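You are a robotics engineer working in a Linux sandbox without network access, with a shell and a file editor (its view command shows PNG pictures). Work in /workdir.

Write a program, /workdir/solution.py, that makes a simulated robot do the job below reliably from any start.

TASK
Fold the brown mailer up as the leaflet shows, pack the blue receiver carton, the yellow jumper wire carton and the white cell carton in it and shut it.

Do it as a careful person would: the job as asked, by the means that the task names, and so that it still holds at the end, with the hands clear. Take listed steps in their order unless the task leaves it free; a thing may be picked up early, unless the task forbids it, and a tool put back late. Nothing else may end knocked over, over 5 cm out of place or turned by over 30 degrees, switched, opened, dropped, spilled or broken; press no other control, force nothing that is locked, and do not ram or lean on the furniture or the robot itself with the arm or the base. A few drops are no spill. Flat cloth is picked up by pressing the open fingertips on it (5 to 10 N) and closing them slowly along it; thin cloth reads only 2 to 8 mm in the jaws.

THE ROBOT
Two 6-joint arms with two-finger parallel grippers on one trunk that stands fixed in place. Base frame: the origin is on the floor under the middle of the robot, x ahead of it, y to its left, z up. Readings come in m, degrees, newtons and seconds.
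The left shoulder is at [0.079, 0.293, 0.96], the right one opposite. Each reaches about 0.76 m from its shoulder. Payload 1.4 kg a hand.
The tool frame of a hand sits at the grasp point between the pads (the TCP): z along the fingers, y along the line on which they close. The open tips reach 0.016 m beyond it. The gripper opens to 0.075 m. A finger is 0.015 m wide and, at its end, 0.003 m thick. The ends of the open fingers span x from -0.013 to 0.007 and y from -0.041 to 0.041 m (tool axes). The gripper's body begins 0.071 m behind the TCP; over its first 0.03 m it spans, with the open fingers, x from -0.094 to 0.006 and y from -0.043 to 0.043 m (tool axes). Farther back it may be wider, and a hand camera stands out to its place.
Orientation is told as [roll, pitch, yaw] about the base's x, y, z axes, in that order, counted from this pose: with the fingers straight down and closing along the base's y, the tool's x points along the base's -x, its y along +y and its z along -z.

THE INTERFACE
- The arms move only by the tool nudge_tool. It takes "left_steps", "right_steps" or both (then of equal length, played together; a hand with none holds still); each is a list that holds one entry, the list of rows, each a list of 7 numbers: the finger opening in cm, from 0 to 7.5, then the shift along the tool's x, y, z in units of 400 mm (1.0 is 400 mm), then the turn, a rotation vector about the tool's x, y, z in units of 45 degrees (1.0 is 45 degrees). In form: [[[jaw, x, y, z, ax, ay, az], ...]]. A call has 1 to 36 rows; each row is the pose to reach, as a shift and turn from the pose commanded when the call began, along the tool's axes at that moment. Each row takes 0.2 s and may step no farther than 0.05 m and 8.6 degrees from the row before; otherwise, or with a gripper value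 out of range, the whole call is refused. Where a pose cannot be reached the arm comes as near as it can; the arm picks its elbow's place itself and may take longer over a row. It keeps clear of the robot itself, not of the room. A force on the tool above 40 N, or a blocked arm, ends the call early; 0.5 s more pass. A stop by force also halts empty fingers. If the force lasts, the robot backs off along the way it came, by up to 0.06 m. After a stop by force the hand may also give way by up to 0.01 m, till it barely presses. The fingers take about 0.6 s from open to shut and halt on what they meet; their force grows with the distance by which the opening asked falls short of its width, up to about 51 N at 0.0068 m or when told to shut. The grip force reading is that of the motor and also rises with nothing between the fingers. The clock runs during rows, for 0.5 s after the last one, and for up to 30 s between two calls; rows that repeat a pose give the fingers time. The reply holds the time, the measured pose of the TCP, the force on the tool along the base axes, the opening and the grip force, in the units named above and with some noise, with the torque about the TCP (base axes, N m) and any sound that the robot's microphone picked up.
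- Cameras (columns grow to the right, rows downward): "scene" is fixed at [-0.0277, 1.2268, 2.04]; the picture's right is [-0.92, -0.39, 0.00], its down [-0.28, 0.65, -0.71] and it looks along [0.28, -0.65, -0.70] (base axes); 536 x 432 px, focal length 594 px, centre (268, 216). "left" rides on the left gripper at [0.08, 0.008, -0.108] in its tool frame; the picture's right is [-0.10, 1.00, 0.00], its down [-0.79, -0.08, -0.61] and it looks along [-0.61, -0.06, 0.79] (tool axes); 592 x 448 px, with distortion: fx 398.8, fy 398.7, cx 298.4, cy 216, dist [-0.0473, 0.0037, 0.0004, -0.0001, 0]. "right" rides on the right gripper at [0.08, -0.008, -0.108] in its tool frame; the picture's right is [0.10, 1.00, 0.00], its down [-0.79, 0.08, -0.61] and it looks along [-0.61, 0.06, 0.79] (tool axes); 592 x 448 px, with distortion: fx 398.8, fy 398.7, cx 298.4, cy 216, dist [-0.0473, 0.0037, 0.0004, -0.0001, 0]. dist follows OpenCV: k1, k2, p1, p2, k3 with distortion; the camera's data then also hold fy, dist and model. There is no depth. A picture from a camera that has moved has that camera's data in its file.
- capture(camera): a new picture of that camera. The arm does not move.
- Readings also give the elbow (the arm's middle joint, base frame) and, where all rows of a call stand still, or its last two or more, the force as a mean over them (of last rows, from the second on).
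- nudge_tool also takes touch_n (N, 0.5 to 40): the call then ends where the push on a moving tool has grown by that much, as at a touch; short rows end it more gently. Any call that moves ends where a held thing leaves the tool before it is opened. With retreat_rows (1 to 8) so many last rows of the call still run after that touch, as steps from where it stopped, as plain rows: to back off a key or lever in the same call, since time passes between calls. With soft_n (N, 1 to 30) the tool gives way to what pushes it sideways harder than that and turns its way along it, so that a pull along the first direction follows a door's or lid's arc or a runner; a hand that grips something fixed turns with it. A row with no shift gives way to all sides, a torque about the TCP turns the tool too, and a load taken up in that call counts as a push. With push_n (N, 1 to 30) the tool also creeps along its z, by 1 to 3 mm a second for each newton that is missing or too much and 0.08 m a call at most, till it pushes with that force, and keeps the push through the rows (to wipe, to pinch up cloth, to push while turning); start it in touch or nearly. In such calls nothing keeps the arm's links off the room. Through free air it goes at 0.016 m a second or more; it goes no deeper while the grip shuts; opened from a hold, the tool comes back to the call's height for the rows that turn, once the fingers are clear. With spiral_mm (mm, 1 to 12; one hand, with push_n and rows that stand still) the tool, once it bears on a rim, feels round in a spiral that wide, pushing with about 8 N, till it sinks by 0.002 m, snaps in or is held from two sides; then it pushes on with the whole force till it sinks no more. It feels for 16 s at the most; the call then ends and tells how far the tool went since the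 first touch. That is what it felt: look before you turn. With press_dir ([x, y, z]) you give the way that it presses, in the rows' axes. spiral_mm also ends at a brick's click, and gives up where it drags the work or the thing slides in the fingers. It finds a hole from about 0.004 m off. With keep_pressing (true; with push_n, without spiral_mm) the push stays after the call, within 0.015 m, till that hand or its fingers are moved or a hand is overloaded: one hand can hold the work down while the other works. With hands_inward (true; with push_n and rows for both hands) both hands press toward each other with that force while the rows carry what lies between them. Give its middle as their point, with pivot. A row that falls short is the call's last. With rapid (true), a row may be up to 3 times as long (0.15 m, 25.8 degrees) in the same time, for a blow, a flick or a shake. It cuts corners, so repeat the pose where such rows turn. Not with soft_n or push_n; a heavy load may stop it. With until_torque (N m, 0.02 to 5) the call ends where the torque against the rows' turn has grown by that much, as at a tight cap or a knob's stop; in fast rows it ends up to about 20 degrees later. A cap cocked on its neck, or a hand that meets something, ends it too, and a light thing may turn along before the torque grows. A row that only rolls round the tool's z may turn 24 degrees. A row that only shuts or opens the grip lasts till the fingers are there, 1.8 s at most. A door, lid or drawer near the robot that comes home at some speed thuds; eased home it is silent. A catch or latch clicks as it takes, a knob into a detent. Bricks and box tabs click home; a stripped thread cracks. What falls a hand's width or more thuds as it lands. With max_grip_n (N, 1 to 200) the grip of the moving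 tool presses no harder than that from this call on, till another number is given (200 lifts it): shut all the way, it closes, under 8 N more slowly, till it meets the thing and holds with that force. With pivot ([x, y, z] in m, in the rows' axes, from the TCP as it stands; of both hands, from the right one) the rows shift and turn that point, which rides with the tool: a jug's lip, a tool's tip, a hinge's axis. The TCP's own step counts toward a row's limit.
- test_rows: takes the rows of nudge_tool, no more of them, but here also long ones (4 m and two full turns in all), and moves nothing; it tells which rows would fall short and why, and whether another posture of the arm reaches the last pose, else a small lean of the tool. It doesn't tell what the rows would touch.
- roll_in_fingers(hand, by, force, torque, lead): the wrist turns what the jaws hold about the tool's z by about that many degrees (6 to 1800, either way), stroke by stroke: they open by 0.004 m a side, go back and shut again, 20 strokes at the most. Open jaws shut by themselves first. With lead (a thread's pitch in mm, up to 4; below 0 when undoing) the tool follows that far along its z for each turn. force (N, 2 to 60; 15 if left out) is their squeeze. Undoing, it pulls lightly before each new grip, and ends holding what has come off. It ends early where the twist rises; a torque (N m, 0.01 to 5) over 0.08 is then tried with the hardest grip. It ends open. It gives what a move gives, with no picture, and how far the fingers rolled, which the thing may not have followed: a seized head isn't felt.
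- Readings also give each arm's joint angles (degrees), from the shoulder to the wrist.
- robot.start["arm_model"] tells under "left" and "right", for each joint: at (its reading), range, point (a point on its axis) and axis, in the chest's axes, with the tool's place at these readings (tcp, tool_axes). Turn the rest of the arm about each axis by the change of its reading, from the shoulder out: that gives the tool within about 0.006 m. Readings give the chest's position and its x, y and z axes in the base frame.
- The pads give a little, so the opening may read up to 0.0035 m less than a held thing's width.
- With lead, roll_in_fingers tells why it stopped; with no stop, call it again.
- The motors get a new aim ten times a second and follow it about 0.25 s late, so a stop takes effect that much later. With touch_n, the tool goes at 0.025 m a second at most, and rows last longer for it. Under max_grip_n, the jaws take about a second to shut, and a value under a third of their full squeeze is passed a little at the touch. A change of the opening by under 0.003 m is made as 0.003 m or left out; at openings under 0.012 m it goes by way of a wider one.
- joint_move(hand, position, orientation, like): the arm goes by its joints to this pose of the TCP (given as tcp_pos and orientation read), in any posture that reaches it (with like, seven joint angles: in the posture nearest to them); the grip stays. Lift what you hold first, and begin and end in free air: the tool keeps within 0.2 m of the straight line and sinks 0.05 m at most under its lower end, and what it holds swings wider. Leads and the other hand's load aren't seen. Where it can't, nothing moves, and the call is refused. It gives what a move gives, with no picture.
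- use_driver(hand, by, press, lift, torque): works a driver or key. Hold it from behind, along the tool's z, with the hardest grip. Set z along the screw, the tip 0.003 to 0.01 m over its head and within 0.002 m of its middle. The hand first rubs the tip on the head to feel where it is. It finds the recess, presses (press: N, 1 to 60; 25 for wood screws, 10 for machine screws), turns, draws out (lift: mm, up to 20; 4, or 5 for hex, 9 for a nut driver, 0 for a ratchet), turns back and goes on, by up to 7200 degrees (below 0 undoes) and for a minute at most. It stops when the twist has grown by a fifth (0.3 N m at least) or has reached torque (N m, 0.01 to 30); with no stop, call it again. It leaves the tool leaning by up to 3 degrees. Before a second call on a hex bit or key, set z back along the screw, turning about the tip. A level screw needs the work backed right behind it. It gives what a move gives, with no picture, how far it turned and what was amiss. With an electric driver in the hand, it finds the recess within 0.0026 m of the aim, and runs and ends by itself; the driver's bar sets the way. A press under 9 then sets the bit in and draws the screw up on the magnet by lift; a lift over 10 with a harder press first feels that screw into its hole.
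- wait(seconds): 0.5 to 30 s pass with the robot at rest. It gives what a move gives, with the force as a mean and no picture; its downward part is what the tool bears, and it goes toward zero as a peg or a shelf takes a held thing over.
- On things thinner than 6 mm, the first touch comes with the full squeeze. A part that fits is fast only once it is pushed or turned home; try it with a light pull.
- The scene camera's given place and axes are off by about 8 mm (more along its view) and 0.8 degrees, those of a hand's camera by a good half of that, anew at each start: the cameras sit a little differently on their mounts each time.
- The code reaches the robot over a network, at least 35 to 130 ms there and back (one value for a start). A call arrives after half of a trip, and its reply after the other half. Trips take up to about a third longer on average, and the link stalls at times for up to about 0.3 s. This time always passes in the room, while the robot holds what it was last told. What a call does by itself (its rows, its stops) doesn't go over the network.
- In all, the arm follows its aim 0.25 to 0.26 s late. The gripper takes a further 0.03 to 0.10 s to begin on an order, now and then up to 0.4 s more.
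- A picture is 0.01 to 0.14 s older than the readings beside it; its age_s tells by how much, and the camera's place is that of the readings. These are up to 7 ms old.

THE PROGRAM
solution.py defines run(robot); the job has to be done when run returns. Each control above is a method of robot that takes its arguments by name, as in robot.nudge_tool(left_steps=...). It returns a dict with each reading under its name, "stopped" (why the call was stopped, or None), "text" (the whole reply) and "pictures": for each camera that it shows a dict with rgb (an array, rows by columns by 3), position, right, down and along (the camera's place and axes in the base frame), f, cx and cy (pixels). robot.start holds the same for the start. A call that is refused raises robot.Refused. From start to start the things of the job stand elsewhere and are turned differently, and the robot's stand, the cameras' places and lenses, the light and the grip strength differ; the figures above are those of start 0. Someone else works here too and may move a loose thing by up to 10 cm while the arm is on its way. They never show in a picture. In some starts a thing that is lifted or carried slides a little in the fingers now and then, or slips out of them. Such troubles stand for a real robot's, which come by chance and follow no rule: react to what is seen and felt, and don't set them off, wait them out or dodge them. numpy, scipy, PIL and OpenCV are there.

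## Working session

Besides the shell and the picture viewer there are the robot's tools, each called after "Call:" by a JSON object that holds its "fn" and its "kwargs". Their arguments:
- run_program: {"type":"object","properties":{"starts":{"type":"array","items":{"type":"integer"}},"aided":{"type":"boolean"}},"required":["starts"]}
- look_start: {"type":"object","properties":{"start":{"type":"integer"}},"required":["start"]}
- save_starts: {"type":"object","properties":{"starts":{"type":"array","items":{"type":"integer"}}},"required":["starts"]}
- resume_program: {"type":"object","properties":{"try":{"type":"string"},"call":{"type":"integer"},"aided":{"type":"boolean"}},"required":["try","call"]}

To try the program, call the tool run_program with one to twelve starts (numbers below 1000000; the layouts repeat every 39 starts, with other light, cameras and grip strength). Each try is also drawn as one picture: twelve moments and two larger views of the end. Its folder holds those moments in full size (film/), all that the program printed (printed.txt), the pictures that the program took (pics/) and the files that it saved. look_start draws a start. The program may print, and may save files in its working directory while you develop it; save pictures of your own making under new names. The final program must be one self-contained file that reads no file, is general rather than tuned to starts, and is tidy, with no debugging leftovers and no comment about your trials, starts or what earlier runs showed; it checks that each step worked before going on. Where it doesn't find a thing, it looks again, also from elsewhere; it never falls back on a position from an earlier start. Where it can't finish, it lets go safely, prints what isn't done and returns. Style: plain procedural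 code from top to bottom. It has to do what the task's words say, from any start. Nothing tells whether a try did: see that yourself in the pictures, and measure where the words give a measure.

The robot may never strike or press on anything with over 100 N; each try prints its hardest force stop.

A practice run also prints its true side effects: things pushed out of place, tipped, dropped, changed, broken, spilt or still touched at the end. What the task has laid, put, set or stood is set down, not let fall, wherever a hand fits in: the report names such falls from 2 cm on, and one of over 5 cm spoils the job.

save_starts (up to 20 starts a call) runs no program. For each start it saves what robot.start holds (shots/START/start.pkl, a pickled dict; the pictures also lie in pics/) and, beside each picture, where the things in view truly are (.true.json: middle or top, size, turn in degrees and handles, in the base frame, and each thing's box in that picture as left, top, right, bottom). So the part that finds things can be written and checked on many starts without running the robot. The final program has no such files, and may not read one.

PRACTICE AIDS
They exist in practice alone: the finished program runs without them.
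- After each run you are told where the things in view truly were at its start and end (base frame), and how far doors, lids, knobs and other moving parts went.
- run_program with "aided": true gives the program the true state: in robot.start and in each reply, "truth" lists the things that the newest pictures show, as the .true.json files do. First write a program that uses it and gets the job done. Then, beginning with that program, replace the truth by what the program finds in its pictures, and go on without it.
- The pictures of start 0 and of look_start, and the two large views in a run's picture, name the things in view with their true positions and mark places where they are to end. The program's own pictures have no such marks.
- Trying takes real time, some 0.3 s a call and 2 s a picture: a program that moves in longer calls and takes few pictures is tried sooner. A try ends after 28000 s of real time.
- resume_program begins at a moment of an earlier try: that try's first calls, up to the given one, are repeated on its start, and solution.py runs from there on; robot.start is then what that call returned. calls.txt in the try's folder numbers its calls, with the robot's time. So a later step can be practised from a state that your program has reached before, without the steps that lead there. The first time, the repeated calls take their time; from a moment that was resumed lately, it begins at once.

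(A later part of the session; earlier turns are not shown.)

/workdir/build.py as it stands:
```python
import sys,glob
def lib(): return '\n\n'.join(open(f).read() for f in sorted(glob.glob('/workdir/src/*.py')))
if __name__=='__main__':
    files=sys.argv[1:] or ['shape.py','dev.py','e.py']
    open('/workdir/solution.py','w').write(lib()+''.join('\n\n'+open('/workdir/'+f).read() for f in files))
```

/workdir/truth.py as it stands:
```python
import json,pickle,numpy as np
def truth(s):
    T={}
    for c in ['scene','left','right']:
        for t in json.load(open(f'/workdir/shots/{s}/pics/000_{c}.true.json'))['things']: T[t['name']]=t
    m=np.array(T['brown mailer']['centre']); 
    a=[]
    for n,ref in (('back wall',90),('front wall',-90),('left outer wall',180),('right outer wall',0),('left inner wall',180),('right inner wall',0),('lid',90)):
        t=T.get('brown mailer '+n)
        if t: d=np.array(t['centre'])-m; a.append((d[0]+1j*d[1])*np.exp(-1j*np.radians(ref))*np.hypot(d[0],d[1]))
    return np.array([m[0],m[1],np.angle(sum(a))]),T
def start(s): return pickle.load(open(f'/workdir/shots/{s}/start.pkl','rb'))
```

```bash
cd /workdir && cat src/b_vision.py src/b_wtrack.py
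```

```text
# ----------------------------------------------------------------- cameras

def take(name):
    """A picture with its lens and, for a hand's camera, the joint angles that go with it."""
    data = world["robot"].capture(camera=name)["pictures"][name]
    return view_of(name, data)


def view_of(name, data):
    axes = Rotation.from_matrix(np.array([data["right"], data["down"], data["along"]]).T).as_matrix()
    view = {"name": name, "rgb": np.asarray(data["rgb"]), "pose": frame(axes, data["position"]),
            "focal": np.array([data["f"], data.get("fy", data["f"])]),
            "centre": np.array([data["cx"], data["cy"]]) - 0.5,
            "lens": np.array(data.get("dist", np.zeros(5)), float)}
    if name in HANDS:
        arm = arms[name]
        read = shifted(view["pose"], arm["shift"]) @ np.linalg.inv(camera_mount(name))
        view["q"] = inverse(name, read, read_joints(name))[0]
        view["jaw"] = world["reply"][name + "_grip_width"]
        view["pose"] = forward(name, view["q"] + arm["offset"]) @ arm["mount"]
    elif "scene" in world:
        view["pose"] = world["scene"]
    view["free"] = free_pixels(view)
    return view


def project(view, points, pose=None):
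    pose = view["pose"] if pose is None else pose
    local = (np.asarray(points) - pose[:3, 3]) @ pose[:3, :3]
    depth = np.maximum(local[..., 2], 1e-3)
    x, y = local[..., 0] / depth, local[..., 1] / depth
    square = np.minimum(x * x + y * y, 2.0)
    k1, k2, p1, p2, k3 = view["lens"]
    gain = 1 + square * (k1 + square * (k2 + square * k3))
    bent = np.stack([x * gain + 2 * p1 * x * y + p2 * (square + 2 * x * x),
                     y * gain + 2 * p2 * x * y + p1 * (square + 2 * y * y)], -1)
    return bent * view["focal"] + view["centre"]


def sample(image, pixels, outside=np.nan, order=1):
    return map_coordinates(image, [pixels[..., 1], pixels[..., 0]], order=order, cval=outside)


FINGER = np.array([(0.0065, 0.0, 0.0), (0.0065, 0.0025, 0.0), (-0.006, 0.0, 0.0), (-0.006, 0.0025, 0.0),
                   (0.0065, 0.0, -0.075), (0.0065, 0.027, -0.072), (-0.075, 0.0, -0.062), (-0.075, 0.027, -0.062)])


def finger_corners(jaw):
    return [(FINGER + (0, jaw / 2, 0)) * (1, side, 1) for side in (-1, 1)]


def free_pixels(view):
    """Zero where the camera's own gripper, or for the scene camera an arm, may be in the picture."""
    free = np.ones(view["rgb"].shape[:2], np.uint8)
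    if view["name"] in HANDS:
        arm = arms[view["name"]]
        body = [(x, y, -0.072) for x in (0.004, -0.09) for y in (-0.06, 0.06)] + [(0.004, y, -0.1) for y in (-0.06, 0.06)]
        hulls = [project(view, corners, arm["mount"]) for corners in finger_corners(view["jaw"]) + [np.array(body)]]
        width = 7 if arm.get("calibrated") else 41
    else:
        hulls, width = [], 5
        for hand in HANDS:
            points, _, pose = chain(hand, arms[hand]["q"])
            parts = finger_corners(arms[hand]["jaw"]) + [GRIPPER_BODY, np.vstack([GRIPPER_CAMERA, (0, 0, -0.14)])]
            joints = [*points[1:4], *place(pose, [(-0.044, 0, -0.2), (-0.044, 0, -0.12)])]
            links = [np.vstack([end + 0.05 * np.vstack([np.eye(3), -np.eye(3)]) for end in ends]) for ends in zip(joints, joints[1:])]
            hulls += [project(view, corners) for corners in [place(pose, part) for part in parts] + links]
    for pixels in hulls:
        cv2.fillConvexPoly(free, cv2.convexHull(pixels.clip(-2000, 2000).round().astype(np.int32)), 0)
    return cv2.erode(free, cv2.getStructuringElement(cv2.MORPH_ELLIPSE, (width, width)))


def top_view(view, image, xs, ys, z, pose=np.eye(4)):
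    """An image as seen on a level grid; NaN where the camera doesn't see the grid."""
    gx, gy = np.meshgrid(xs, ys)
    pixels = project(view, place(pose, np.stack([gx, gy, np.full_like(gx, z)], -1)))
    return np.where(sample(view["free"], pixels, 0, 0) > 0, sample(image, pixels), np.nan)


def log_colours(view, blur=1.0):
    """The logarithms of a picture's red, green and blue."""
    return np.log(cv2.GaussianBlur(view["rgb"].astype(np.float32), (0, 0), blur) + 4).transpose(2, 0, 1)


def card_votes(view):
    """+1 where the picture has the card's colour, -1 where it has another, 0 where it can't tell."""
    red, green, blue = log_colours(view)
    lit = (green > np.percentile(green, 80) - 1.0) & (view["free"] > 0)
    warm = red - blue - np.clip(np.percentile((red - blue)[lit], 20), -0.15, 0.05) if lit.any() else red - blue
    card = (warm > 0.22) & (warm < 0.85) & (red - green > -0.06) & (red - green < 0.29)
    return np.where(lit, np.where(card, 1.0, -1.0), 0.0).astype(np.float32)


# --------------------------------------------------------------- the blank
# Its frame: the middle of the base's underside, x to the right wall, y to the lid.

HALF_OUTLINE = np.array([
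    (10, -116.6), (87.3, -116.6), (87.3, -114.8), (111, -113.5), (135.6, -100), (135.6, -61), (132, -58),
    (90, -58), (90, -55.5), (153.9, -55.5), (153.9, -52.3), (220.3, -48.3), (220.3, 48.3), (153.9, 52.3),
    (153.9, 55.5), (90, 55.5), (90, 58), (132, 58), (135.6, 61), (135.6, 100), (111, 113.5), (87.3, 114.8),
    (80, 118), (90, 120), (101, 125.5), (111, 133), (122, 146), (133, 164), (133, 196), (81, 215.5),
    (81, 222), (76, 222), (76, 265), (71, 277), (60, 281.5), (0, 281.5)]) / 1000
OUTLINE = np.vstack([HALF_OUTLINE, HALF_OUTLINE[::-1] * (-1, 1)])
SLOT = np.array([(82, 17), (82, 39), (86.5, 39), (86.5, 17)]) / 1000


def outline_marks():
    """Points along the blank's cut edges and slots, with their outward directions."""
    edges = list(zip(HALF_OUTLINE, HALF_OUTLINE[1:]))
    for slot in (SLOT, SLOT[::-1] * (1, -1)):
        edges += list(zip(slot, np.roll(slot, -1, 0)))
    points, outward = [], []
    for a, b in edges:
        length = np.linalg.norm(b - a)
        if length < 0.008 or 0.055 < abs(a[1]) < 0.059 and a[1] == b[1]:
            continue
        for along in np.arange(0.003, length - 0.0029, 0.005):
            for side in (1, -1):
                points.append(np.r_[(a + (b - a) * along / length) * (side, 1), BOARD])
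                outward.append(np.array([(b[1] - a[1]) * side, a[0] - b[0], 0]) / length)
    return np.array(points), np.array(outward)


def search_blank(views, near=None):
    """The flat blank's rough pose and how well it fits, by matching its shape to the card's colour."""
    cell, half = 0.005, 64
    xs, ys, angles = np.arange(-0.15, 1.0, cell), np.arange(-0.5, 0.8, cell), np.radians(np.arange(0, 360, 3))
    if near is not None:
        xs, ys = (near[axis, 3] + cell * np.arange(-half - 12, half + 13) for axis in (0, 1))
        angles = heading(near) + np.radians(np.arange(-12, 13, 2))
    votes = sum(np.nan_to_num(top_view(v, card_votes(v), xs, ys, TABLE + BOARD)) for v in views)
    votes, best = np.clip(votes, -1, 1).astype(np.float32), (-1, None)
    for angle in angles:
        shape = np.zeros((2 * half + 1,) * 2, np.uint8)
        corners = OUTLINE @ turn(Z * angle)[:2, :2].T / cell + half
        cv2.fillPoly(shape, [(corners * 16).round().astype(np.int32)], 1, shift=4)
        rim = cv2.dilate(shape, np.ones((9, 9), np.uint8)) - shape
        pattern = (0.5 * shape / shape.sum() - 0.5 * rim / rim.sum()).astype(np.float32)
        _, score, _, (i, j) = cv2.minMaxLoc(cv2.matchTemplate(votes, pattern, cv2.TM_CCORR))
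        if score > best[0]:
            best = (score, flat_frame(xs[i + half], ys[j + half], angle))
    return best[1], best[0]


def find_edges(view, image, points, outward, reach, least, pose=None):
    """Seeks a fall of the image across each mark; gives the marks found, their pixels and directions."""
    pixels = project(view, points, pose)
    along = project(view, points + np.cross(Z, outward) * 1e-3, pose) - pixels
    across = unit(along[:, ::-1] * (1, -1) + 1e-9)
    across *= np.sign(((project(view, points + outward * 1e-3, pose) - pixels) * across).sum(1))[:, None]
    steps = np.arange(-reach - 1, reach + 1.01, 0.25)
    line = pixels[:, None] + steps[:, None] * across[:, None]
    profile = sample(image, line)
    fall = np.nan_to_num(profile[:, :-8] - profile[:, 8:]) * sample(view["free"], line[:, 4:-4], 0, 0)
    index = fall.argmax(1)
    found = (fall.max(1) > least) & (index > 0) & (index < fall.shape[1] - 1)
    found &= sample(view["free"], pixels, 0, 0) > 0
    return found, (pixels + steps[4:-4][index][:, None] * across)[found], across[found]


def nudged(pose, change):
    return frame(turn(change[:3]) @ pose[:3, :3], pose[:3, 3] + change[3:])


def fit_camera(view, blank, reaches=(20, 12, 8, 5, 3, 2)):
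    """Fits the camera's pose to the blank's edges, and keeps in the view how the camera sees the blank."""
    rgb = cv2.GaussianBlur(view["rgb"].astype(np.float32), (0, 0), 0.8)
    image = rgb[..., 0] - rgb[..., 2]
    marks, outward = outline_marks()
    points, outward = place(blank, marks), outward @ blank[:3, :3].T
    pose = view["pose"]
    for reach in reaches:
        found, pixels, across = find_edges(view, image, points, outward, reach, 12, pose)
        if found.sum() < 30:
            return False

        def misses(change):
            now = nudged(pose, change)
            prior = np.r_[turn_of(now[:3, :3] @ view["pose"][:3, :3].T) / 0.03, (now - view["pose"])[:3, 3] / 0.008]
            return np.r_[((project(view, points[found], now) - pixels) * across).sum(1), prior * reach / 4]

        fit = least_squares(misses, np.zeros(6), loss="cauchy", f_scale=max(0.5, reach / 4))
        pose = nudged(pose, fit.x)
    good = np.abs(fit.fun[:-6]) < 1.2
    view["sees"] = np.linalg.inv(pose) @ blank
    seen = sample(view["free"], project(view, points, pose), 0, 0).sum()
    return good.sum() > max(40, 0.55 * seen)


def fingertip_pixels(views):
    """Where the two open fingers end in a hand's pictures."""
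    grey = np.percentile([view["rgb"].astype(np.float32).mean(2) for view in views], 70, axis=0)
    mount = camera_mount(views[0]["name"])
    tips = []
    for corners in finger_corners(views[0]["jaw"]):
        u, v = project(views[0], corners[0], mount).round().astype(int)
        patch = cv2.resize(grey[v - 35:v + 55, u - 45:u + 45], None, fx=4, fy=4, interpolation=cv2.INTER_CUBIC)
        dark = patch < (np.percentile(patch[240:], 10) + np.median(patch[:80])) / 2
        _, labels, stats, _ = cv2.connectedComponentsWithStats(dark.astype(np.uint8))
        rows, columns = np.nonzero(labels == 1 + stats[1:, cv2.CC_STAT_AREA].argmax())
        end = np.argsort(rows, kind="stable")[:600]
        tips.append((np.array([columns[end].mean(), rows[end].mean()]) + 0.5) / 4 - 0.5 + (u - 45, v - 35))
    return np.array(tips)
# ------------------------------------------------------ tracking the mailer

RANGES = {"front": (0, 110), "back": (0, 110), "lid": (-20, 94), "tuck": (-10, 125), "front ear": (-20, 135),
          "back ear": (-30, 135), "wing": (-15, 135), "outer": (0, 90), "top": (0, 99), "inner": (0, 110)}


def make_marks():
    """Points along all cut edges and creases: their panel, place, outward direction and whether on a crease."""
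    marks = []
    for index, (name, (parent, way, crease, corners)) in enumerate(PANELS.items()):
        corners = np.c_[corners, np.full(len(corners), BOARD / 2)]
        hinges = [(other[1], other[2]) for other in PANELS.values() if other[0] == name]
        for a, b in zip(corners, np.roll(corners, -1, 0)):
            length = np.linalg.norm(b - a)
            if length < 0.005 or any(max(abs(a @ way - at), abs(b @ way - at)) < 1e-4 for way, at in hinges):
                continue
            outward = np.cross(b - a, Z) / length
            outward *= np.sign(outward @ (a - corners.mean(0)))
            folds = bool(parent) and max(abs(a @ way - crease), abs(b @ way - crease)) < 1e-4
            count = max(1, round(length / 0.005))
            marks += [(index, a + (b - a) * (k + 0.5) / count, outward, folds) for k in range(count)]
    return [np.array(column) for column in zip(*marks)]


MARK_PANEL, MARK_POINT, MARK_OUTWARD, MARK_FOLDS = make_marks()
PARENT = np.array([list(PANELS).index(panel[0] or "base") for panel in PANELS.values()])
HULLS = [ConvexHull(panel[3]).equations for panel in PANELS.values()]


def stacked_poses(box, angles):
    return np.array([pose for name, pose in panel_poses(box, angles).items() if name])


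def hidden(eye, points, poses, owners=()):
    """Which points lie behind a panel, seen from the eye; the panels that they belong to don't count."""
    result = np.zeros(len(points), bool)
    depth = np.linalg.norm(points - eye, axis=1)
    for index, (pose, hull) in enumerate(zip(poses, HULLS)):
        begin, rays = (eye - pose[:3, 3]) @ pose[:3, :3], (points - eye) @ pose[:3, :3]
        share = (BOARD / 2 - begin[2]) / np.where(np.abs(rays[:, 2]) < 1e-9, 1e-9, rays[:, 2])
        hits = begin[:2] + share[:, None] * rays[:, :2]
        behind = (share > 0) & ((1 - share) * depth > 0.001) & ((hits @ hull[:, :2].T + hull[:, 2]).max(1) < 0.0005)
        result |= behind & ~np.any([owner == index for owner in owners], axis=0)
    return result


def visible_marks(view, poses):
    """The marks that a camera sees, each moved to the face of the board that shows its edge: panel, place, direction."""
    eye, own = view["pose"][:3, 3], poses[MARK_PANEL]
    points = np.einsum("nij,nj->ni", own[:, :3, :3], MARK_POINT) + own[:, :3, 3]
    outward, normal, parent = np.einsum("nij,nj->ni", own[:, :3, :3], MARK_OUTWARD), own[:, :3, 2], poses[PARENT[MARK_PANEL], :3, 2]
    facing, beyond, facing_parent = (((eye - points) * way).sum(1) for way in (normal, outward, parent))
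    corner = (normal + parent) / np.maximum(1 + (normal * parent).sum(1), 0.8)[:, None]
    inner = (facing > 0) & (facing_parent > 0)
    shift = np.where(MARK_FOLDS[:, None], corner * np.where(inner, 1, -0.8)[:, None], -normal * np.sign(facing * beyond)[:, None])
    points = points + shift * BOARD / 2
    seen = ~MARK_FOLDS | ((normal * parent).sum(1) < 0.8)
    seen &= ~hidden(eye, points, poses, (MARK_PANEL, np.where(MARK_FOLDS, PARENT[MARK_PANEL], -1)))
    seen &= sample(view["free"], project(view, points), 0, 0) > 0
    local = np.einsum("nji,nj->ni", own[:, :3, :3], points - own[:, :3, 3])
    return MARK_PANEL[seen], local[seen], points[seen], np.cross(normal, outward)[seen]


def colour_planes(view):
    """Brightness and warmth of a picture."""
    if "planes" not in view:
        rgb = cv2.GaussianBlur(view["rgb"].astype(np.float32), (0, 0), 0.7)
        view["planes"] = rgb.mean(2), rgb[..., 0] - rgb[..., 2]
    return view["planes"]


def edge_profiles(view, points, along, reach):
    """How plain an edge the picture has at each offset across a model's edges, 1 being plain; also the pixels there."""
    pixels = project(view, points)
    along = unit(project(view, points + along * 1e-3) - pixels + 1e-9)
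    across = along[:, ::-1] * (1, -1)
    line = pixels[:, None] + np.arange(-reach - 1, reach + 1.01, 0.5)[:, None] * across[:, None]
    bright, warm = (np.mean([sample(plane, line + aside * along[:, None]) for aside in (-2.5, 0, 2.5)], axis=0)
                    for plane in colour_planes(view))
    steps = np.hypot((bright[:, 4:] - bright[:, :-4]) / 0.12, (warm[:, 4:] - warm[:, :-4]) / 0.085)
    steps = np.nan_to_num(steps) / (np.nan_to_num(bright, nan=100).mean(1, keepdims=True) + 12)
    return steps * sample(view["free"], line[:, 2:-2], 0, 0), line[:, 2:-2], across


def edge_support(view, box, angles, reach=1.5):
    """For each mark in sight, from 0 to 1, how plain an edge lies there; and weights that count each edge once."""
    strength, line, _ = edge_profiles(view, *visible_marks(view, stacked_poses(box, angles))[2:], reach)
    pixels = line.mean(1)
    crowding = np.exp(-cdist(pixels, pixels, "sqeuclidean") / 40).sum(1)
    return (np.minimum(strength, 1) * np.exp(-np.linspace(-0.7, 0.7, strength.shape[1]) ** 2)).max(1), 1 / crowding


def fit_mailer(view, box, angles, loose, reaches, give=1.0):
    """Fits the mailer's pose and the loose panels' angles to a picture's edges; give allows for the camera's errors."""
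    def state(values):
        return nudged(box, values[:6]), {**angles, **{name: angles.get(name, 0.0) + np.degrees(change)
                                                     for name, change in zip(loose, values[6:])}}

    def misses(values):
        poses = stacked_poses(*state(values))[panels]
        points = np.einsum("nij,nj->ni", poses[:, :3, :3], local) + poses[:, :3, 3]
        return np.r_[((project(view, points) - pixels) * across).sum(1), np.tile(values / spread, 8)]

    values = np.zeros(6 + len(loose))
    spread = np.r_[0.002 * give, 0.002 * give, 0.1, 0.02, 0.02, 0.0006 * give, [0.2] * len(loose)]
    for reach in reaches:
        panels, local, points, along = visible_marks(view, stacked_poses(*state(values)))
        strength, line, across = edge_profiles(view, points, along, reach)
        peaks = np.zeros_like(strength)
        peaks[:, 1:-1] = strength[:, 1:-1] * (strength[:, 1:-1] >= np.maximum(strength[:, 2:], strength[:, :-2]))
        peaks = np.minimum(peaks, 3) * np.exp(-np.linspace(-1, 1, strength.shape[1]) ** 2)
        good = peaks.max(1) > 0.4
        panels, local, pixels, across = panels[good], local[good], line[good, peaks[good].argmax(1)], across[good]
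        values = least_squares(misses, values, loss="cauchy", f_scale=max(1.0, reach / 4), x_scale=spread, max_nfev=6).x
    return state(values)


def scan_angle(view, box, angles, name, reach):
    """The angles with one panel turned to where a picture supports the mailer's edges best."""
    def score(trial):
        support, weight = edge_support(view, box, trial, reach)
        return (support - 0.5) @ weight - 0.01 * abs(trial[name] - angles.get(name, 0.0))

    low, high = RANGES[name.rstrip("+-")]
    trials = [{**angles, name: angle} for angle in np.arange(low, high + 1, 2.0 if name in ("back", "lid") else 3.0)]
    tucked_in = [{**trial, "tuck": 179 - trial["lid"]} for trial in trials if name == "lid" and trial["lid"] > 60]
    return max(trials + tucked_in, key=score)


def free_panels():
    """The panels that no rolled side wall holds."""
    held = [name + SIGN[hand] for hand in world["rolled"] for name in ROLLED] + ["front", "back"] * len(world["rolled"])
    return [name for name in PANELS if name not in held + ["base"]]


def match_mailer(view, box, angles, names):
    """Fits the mailer to a hand's picture, the named panels at any angle: how well, its pose and its angles."""
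    loose = [name for name in free_panels() if name in names or name in ("front", "back", "tuck") and angles.get("back", 0) > 6]
    box, angles = fit_mailer(view, box, angles, loose, (16, 12, 8, 5, 3))
    for reach, reaches in ((3, (8, 5, 3)), (2, (4, 2))):
        for name in names:
            if name in loose:
                angles = scan_angle(view, box, angles, name, reach)
        box, angles = fit_mailer(view, box, angles, loose, reaches)
    support, weight = edge_support(view, box, angles)
    return support @ weight / max(weight.sum(), 60), box, angles


def search_mailer(views, box, angles):
    """The mailer's rough pose round about an earlier one, by matching its silhouette to the card's colour."""
    def score(pose):
        total = 0.0
        for view, votes in zip(views, all_votes):
            shape = np.zeros(votes.shape, np.uint8)
            pixels = (project(view, place(pose, np.vstack(outlines))).clip(-2000, 2000) * 4).round().astype(np.int32)
            for corners in np.split(pixels, np.cumsum([len(outline) for outline in outlines])[:-1]):
                cv2.fillConvexPoly(shape, corners, 1, shift=4)
            total += votes[shape > 0].sum() * (np.linalg.norm((view["pose"] - box)[:3, 3]) / view["focal"][0]) ** 2
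        return total

    all_votes = [card_votes(view)[::4, ::4] for view in views]
    outlines = [place(pose, np.c_[panel[3], np.zeros(len(panel[3]))])
                for pose, panel in zip(stacked_poses(np.eye(4), angles), PANELS.values())]
    for step, count in ((0.025, 6), (0.01, 2), (0.004, 2)):
        shifts = step * np.arange(-count, count + 1)
        box = max((flat_frame(box[0, 3] + x, box[1, 3] + y, heading(box) + 6 * turned)
                   for x in shifts for y in shifts for turned in shifts), key=score)
    return box


def locate(hand, names):
    """Finds the mailer in new pictures of a hand's camera and the scene camera; tells whether it did."""
    view, scene = take(hand), take("scene")
    fit = match_mailer(view, world["box"], world["angles"], names)
    if fit[0] < 0.82:
        starts = world["box"], search_mailer([view, scene], world["box"], world["angles"])
        fit = max((match_mailer(view, box, world["angles"], PANELS) for box in starts), key=lambda fit: fit[0])
    quality, box, angles = fit
    log("  fit", round(quality, 2))
    if quality < 0.75:
        return False
    box = flat_frame(*box[:2, 3], heading(box))
    if "scene" in world:
        second = fit_mailer(scene, box, angles, [], (3, 2, 2), 0.1)[0]
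        support = edge_support(scene, second, angles, 1)[0]
        if support.sum() > max(60, 0.6 * len(support)) and np.all(np.array(gap(box, second)) < (0.008, 2)):
            box = shifted(box, 0.5 * (second - box)[:3, 3] * (1, 1, 0))
    world.update(box=box, angles=angles)
    return True
```

```bash
cd /workdir && cat src/b_xcarton.py src/c_calib.py; cat ed.py
```

```text
# ----------------------------------------------------- finding the cartons
# A carton's frame stands on the table under its middle, with x along its length.

CARTONS = {"blue": (0.062, 0.042, 0.017), "yellow": (0.070, 0.038, 0.016), "white": (0.050, 0.036, 0.018)}


def carton_planes(view, name):
    """An image that steps up by 1 or more into a carton of this colour, and one that is 1 on what such a top shows."""
    red, green, blue = log_colours(view, 0.8)
    if name == "white":
        grey, tint = (red + green + blue) / 3, np.abs(cv2.blur(red - blue, (3, 3)))
        printed = cv2.blur(np.float32(cv2.morphologyEx(grey, cv2.MORPH_BLACKHAT, np.ones((9, 9))) > 0.15), (7, 7))
        return (grey - 2 * np.maximum(tint - 0.2, 0)) / 0.1, np.where(tint < 0.45, np.clip(printed * 10, 0.25, 2), -2.0)
    colour = blue - red if name == "blue" else np.minimum(red, green) - blue
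    return colour / 0.3, np.where(colour > 0.7, 2.0, 0.0)


def match_carton(view, name, floor, middle, reach, cell, angles):
    """The best place for a carton on a floor round about a point, and the share of its outline that the picture shows."""
    length, width, height = CARTONS[name]
    half, count = np.round(np.array([width, length]) / 2 / cell).astype(int), round(reach / cell)
    near, far = max(1, round(0.0015 / cell)), round(0.004 / cell)
    margin = half.max() + far
    steps = cell * np.arange(-count - margin, count + margin + 1)
    plane, marks = carton_planes(view, name)
    best = (0.0, None)
    for angle in angles:
        pose = flat_frame(*middle, angle, floor)
        eye = place(np.linalg.inv(pose), view["pose"][:3, 3])
        top, foot = (top_view(view, plane, steps, steps, z, pose) for z in (height, height * (name == "white")))
        score = 0
        for axis in (0, 1):
            for side in (1, -1):
                def falls(image):
                    fall = np.roll(image, side * near, axis) - np.maximum(*(np.roll(image, -side * k, axis) for k in (near, far)))
                    return np.nan_to_num(fall / (0.5 + np.abs(fall)))

                facing = np.expand_dims(side * (eye[1 - axis] - steps) > 0, 1 - axis)
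                strip = (2 * half[1] + 1, 1) if axis == 0 else (1, 2 * half[0] + 1)
                score = score + np.roll(cv2.blur(np.where(facing, falls(foot), falls(top)), strip), -side * half[axis], axis) / 4
        inside = cv2.blur(np.nan_to_num(top_view(view, marks, steps, steps, height, pose)), tuple(2 * half[::-1] - 1))
        score = (score * np.clip(inside / 0.4, 0, 1))[margin:-margin, margin:-margin]
        _, value, _, (i, j) = cv2.minMaxLoc(score)
        if value > best[0]:
            best = value, pose @ frame(origin=(steps[margin + i], steps[margin + j], 0))
    return best


def spot_carton(view, name, middle, reach, floors=(TABLE,), least=0.55):
    """A carton's pose from a picture, on whichever of some floors its size fits best; or None."""
    def closer(floor):
        eye = view["pose"][:3, 3]
        spot = eye + (rough[:3, 3] - eye) * (floor - eye[2]) / (rough[2, 3] - eye[2])
        return match_carton(view, name, floor, spot[:2], 0.005, 0.0005, heading(rough) + np.radians(np.arange(-5, 6)))

    score, rough = match_carton(view, name, np.median(floors), middle, reach, 0.002, np.radians(np.arange(0, 180, 6)))
    if score < 0.6 * least:
        return None
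    score, pose = max(map(closer, floors), key=lambda match: match[0])
    log("  carton", name, round(score, 2))
    return pose if score > least else None
# ------------------------------------------------------------- calibration

def park_pose(hand):
    side = SIDE[hand]
    return tool((0.25, -0.36 * side, 0.93), yaw=15 * side)


def looking_pose(hand, target, distance, yaw, pitch, roll=0.0):
    """A pose from which the hand's camera has the target in the clear part of its picture."""
    camera = tool((0, 0, 0), yaw, pitch, roll) @ arms[hand]["mount"]
    sight = camera[:3, :3] @ unit([0, -0.2, 1])
    return tool(target - distance * sight - camera[:3, 3], yaw, pitch, roll)


def hand_corners(jaw=0.075):
    return np.vstack([GRIPPER_BODY, GRIPPER_CAMERA, *finger_corners(jaw)])


def survey(blank, count):
    """Pictures of the flat blank by each hand in turn, from postures that differ as much as they can."""
    views = []
    for hand in HANDS:
        middle = place(blank, BLANK_MIDDLE)
        target = middle + 0.04 * unit((arms[hand]["point"][0] - middle) * (1, 1, 0))
        poses = [looking_pose(hand, target, distance, bearing(hand, target) + yaw, pitch, roll) for distance in (0.27, 0.34)
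                 for yaw in (-60, -30, 0, 30, 60) for pitch in (-25, -5, 15) for roll in (-25, 0, 25)]
        corners = [place(pose, hand_corners()) for pose in poses]
        poses = [pose for pose, points in zip(poses, corners) if points[:, 2].min() > TABLE + 0.06 and points[:, 0].max() < 0.62
                 and (SIDE[hand] * points[:, 1]).max() < 0.22 and fits(hand, pose)]
        postures, used = np.array([solve(hand, pose) for pose in poses]), [view["q"] for view in world["views"] if view["name"] == hand]
        for _ in range(min(count, len(poses))):
            news = np.min([np.linalg.norm(postures - q, axis=1) for q in used or [arms[hand]["q"]]], axis=0)
            used.append(postures[news.argmax()])
            travel(hand, poses[news.argmax()], 0.075, rest=2)
            view = take(hand)
            if fit_camera(view, search_blank([view], blank)[0]):
                views.append(view)
        travel(hand, park_pose(hand))
    return views


def calibrate(views, blank):
    """Adds pictures of the blank at one place and fits that place, the joints' zero errors, the arms' stands and the
    cameras' mounts. An arm's stand is taken to make up for the zero errors under its shoulder. Tells whether all agrees."""
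    def misses(values):
        backs, result = [np.linalg.inv(flat_frame(*row)) for row in values[30:].reshape(-1, 3)], []
        for hand, part in zip(HANDS, values[:30].reshape(2, 15)):
            mount, shift = nudged(camera_mount(hand), part[6:12]), part[12:] - arms[hand]["shift"]
            left_over = place(forward(hand, usual[hand] + part[:6]) - forward(hand, usual[hand]), -TIP) + part[12:]
            result += [part[:6] / (0.013, 0.013, 0.015, 0.035, 0.035, 0.035), part[6:9] / 0.006, part[9:12] / 0.003,
                       left_over / 0.0015, (project(own[hand][0], tip_marks, mount) - tips[hand]).ravel() / 0.5]
            for view in own[hand]:
                error = backs[view["blank"]] @ shifted(forward(hand, view["q"] + part[:6]), shift) @ mount @ view["sees"]
                result += [(place(error, middle) - middle) / 0.001, turn_of(error[:3, :3]) / 0.006]
        return np.concatenate(result)

    if min(sum(view["name"] == hand for view in views) for hand in HANDS) < 2:
        return False
    views = world["views"] + [dict(view, blank=len(world["blanks"])) for view in views]
    blanks = world["blanks"] + [np.r_[blank[:2, 3], heading(blank)]]
    own = {hand: [view for view in views if view["name"] == hand] for hand in HANDS}
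    usual = {hand: solve(hand, tool((0.34, -0.32 * SIDE[hand], 0.81))) for hand in HANDS}
    tips = {hand: fingertip_pixels(own[hand]) for hand in HANDS}
    tip_marks = np.array([(0.0047, side * (0.0375 + 0.0012), 0) for side in (-1, 1)])
    middle = np.array([0, 0.03, BOARD])
    fit = least_squares(misses, np.r_[np.zeros(30), np.ravel(blanks)], loss="soft_l1", f_scale=2.0, x_scale=0.01)
    log("calibrated", len(views), np.sqrt(np.mean(fit.fun ** 2)), np.abs(fit.fun).max(), fit.x[-3:])
    if np.abs(fit.fun).max() > 9:
        return False
    for hand, part in zip(HANDS, fit.x[:30].reshape(2, 15)):
        arm = arms[hand]
        log(hand, np.degrees(part[:6]), np.degrees(part[6:9]), part[9:] * 1000)
        arm.update(q=arm["q"] - arm["offset"] + part[:6], sent=shifted(arm["sent"], part[12:] - arm["shift"]))
        arm.update(offset=part[:6], mount=nudged(camera_mount(hand), part[6:12]), shift=part[12:], calibrated=True)
        arm["goal"] = forward(hand, arm["q"])
    world.update(box=flat_frame(*fit.x[-3:]), views=views, blanks=blanks)
    scene = take("scene")
    if fit_camera(scene, search_blank([scene], world["box"])[0], (5, 3, 2)):
        world["scene"] = world["box"] @ np.linalg.inv(scene["sees"])
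    found_box()
    return True


def find_mailer():
    """Finds the flat blank and calibrates both arms and all cameras on it."""
    for hand in HANDS:
        synchronise(hand)
    for ahead in (None, 0.4, 0.52, 0.32):
        move({hand: [park_pose(hand)] for hand in HANDS}, 0.2, 0.075, 2)
        views = [take(name) for name in ("scene", *HANDS)]
        for hand in HANDS if ahead else ():
            target = np.array([ahead, 0.1 - 0.06 * SIDE[hand], TABLE])
            travel(hand, looking_pose(hand, target, 0.36, bearing(hand, target), -5), rest=2)
            views.append(take(hand))
            travel(hand, park_pose(hand))
        blank, score = search_blank(views)
        log("search", score)
        if score > 0.25 and calibrate(survey(blank, 5), blank):
            return
    raise Unfinished("the flat mailer isn't found")


def calibrate_again():
    for hand in HANDS:
        travel(hand, park_pose(hand))
    return calibrate(survey(world["box"], 4), world["box"])
def edit(p,*pairs):
    s=open(p).read()
    for a,b in pairs:
        if isinstance(a,tuple): a=s[s.index(a[0]):s.index(a[1],s.index(a[0])+1) if a[1] else None]
        assert s.count(a)==1,(p,a,s.count(a)); s=s.replace(a,b)
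    open(p,'w').write(s)
```

```bash
cd /workdir && cat o17.py off.py; ls
```

```text
import sys
sys.argv=['x']
src=open('dry.py').read().replace("if __name__=='__main__'","if 0")
exec(src)
_f=follow
def follow(hand,path,*a):
    B=np.linalg.inv(bench_of()); r=[room_for(p,a[1] if a[1] is not None else arms[hand]['jaw']) for p in path]; k=int(np.argmin(r))
    if min(r)<0.024: print([f.function for f in inspect.stack()][2:4],len(path),k,round(min(r),3),'from',((B@arms[hand]['goal'])[:3,3]*1000).round(),'at',((B@path[k])[:3,3]*1000).round(),'to',((B@path[-1])[:3,3]*1000).round(),'ends',round(room_for(arms[hand]['goal'],arms[hand]['jaw']),3),round(r[-1],3))
    _f(hand,path,*a)
def prep():
    world.update(box=flat_frame(0.42,0.07,-np.pi/2),place=PACKING_PLACE,angles=dict(BOXED),rolled=['left','right'])
dry(['packed'],0.43,prep=prep)
import build,types
def log(*a): pass
exec(build.lib())
from truth import truth,start
np.set_printoptions(precision=2,suppress=True,linewidth=200)
def begin(s):
    d=start(s); world.clear(); arms.clear(); set_up(types.SimpleNamespace(start=d)); return {n:view_of(n,d['pictures'][n]) for n in d['pictures']}
import pickle,re
exec(open('/workdir/shape.py').read())
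def ck(run,name):
    import glob
    n,w,a=pickle.load(open(glob.glob(f'/workdir/runs/{run if isinstance(run,str) else "%03d_*"%run}/ck_{name}.pkl')[0],'rb')); world.update(w); arms.update(a)
def marg(hand,P):
    q=solve(hand,P,0)
    if q is None: return '  -  '
    m=np.degrees(np.minimum(q-arms[hand]['range'][:,0],arms[hand]['range'][:,1]-q)); return '%2.0f J%d'%(m.min(),m.argmin()+1)
BOXED={'front':89,'back':89}
for s in '+-': BOXED.update({'front ear'+s:90,'back ear'+s:90,'outer'+s:90,'top'+s:80,'inner'+s:100})
__pycache__
build.py
cal.pkl
cal1.py
cal2.py
cal3.py
cal4.py
cal5.py
cal6.py
cal_D.pkl
crop.py
dev.py
dry.py
e.py
ed.py
fit0.pkl
fit0.py
fit1.py
fitcol.py
fitcol2.py
geo.py
gview.py
kin.py
l.sh
last.sh
lg.sh
lib0.py
log.txt
mont.py
mot.py
o1.py
o10.pkl
o10.py
o11.py
o12.py
o13.py
o14.py
o15.py
o16.py
o17.py
o18.py
o2.py
o3.py
o30.py
o31.py
o4.py
o5.pkl
o5.py
o6.py
o7.pkl
o7.py
o8.py
o9.py
off.py
pics
roll.py
rows.pkl
runs
shape.py
shots
solution.py
src
src_bak_2030
src_bak_2200
src_bak_2300
src_old
start0
summ.py
t1.py
t2.py
tops.py
truth.py
v
vis.py
vis0.py
```

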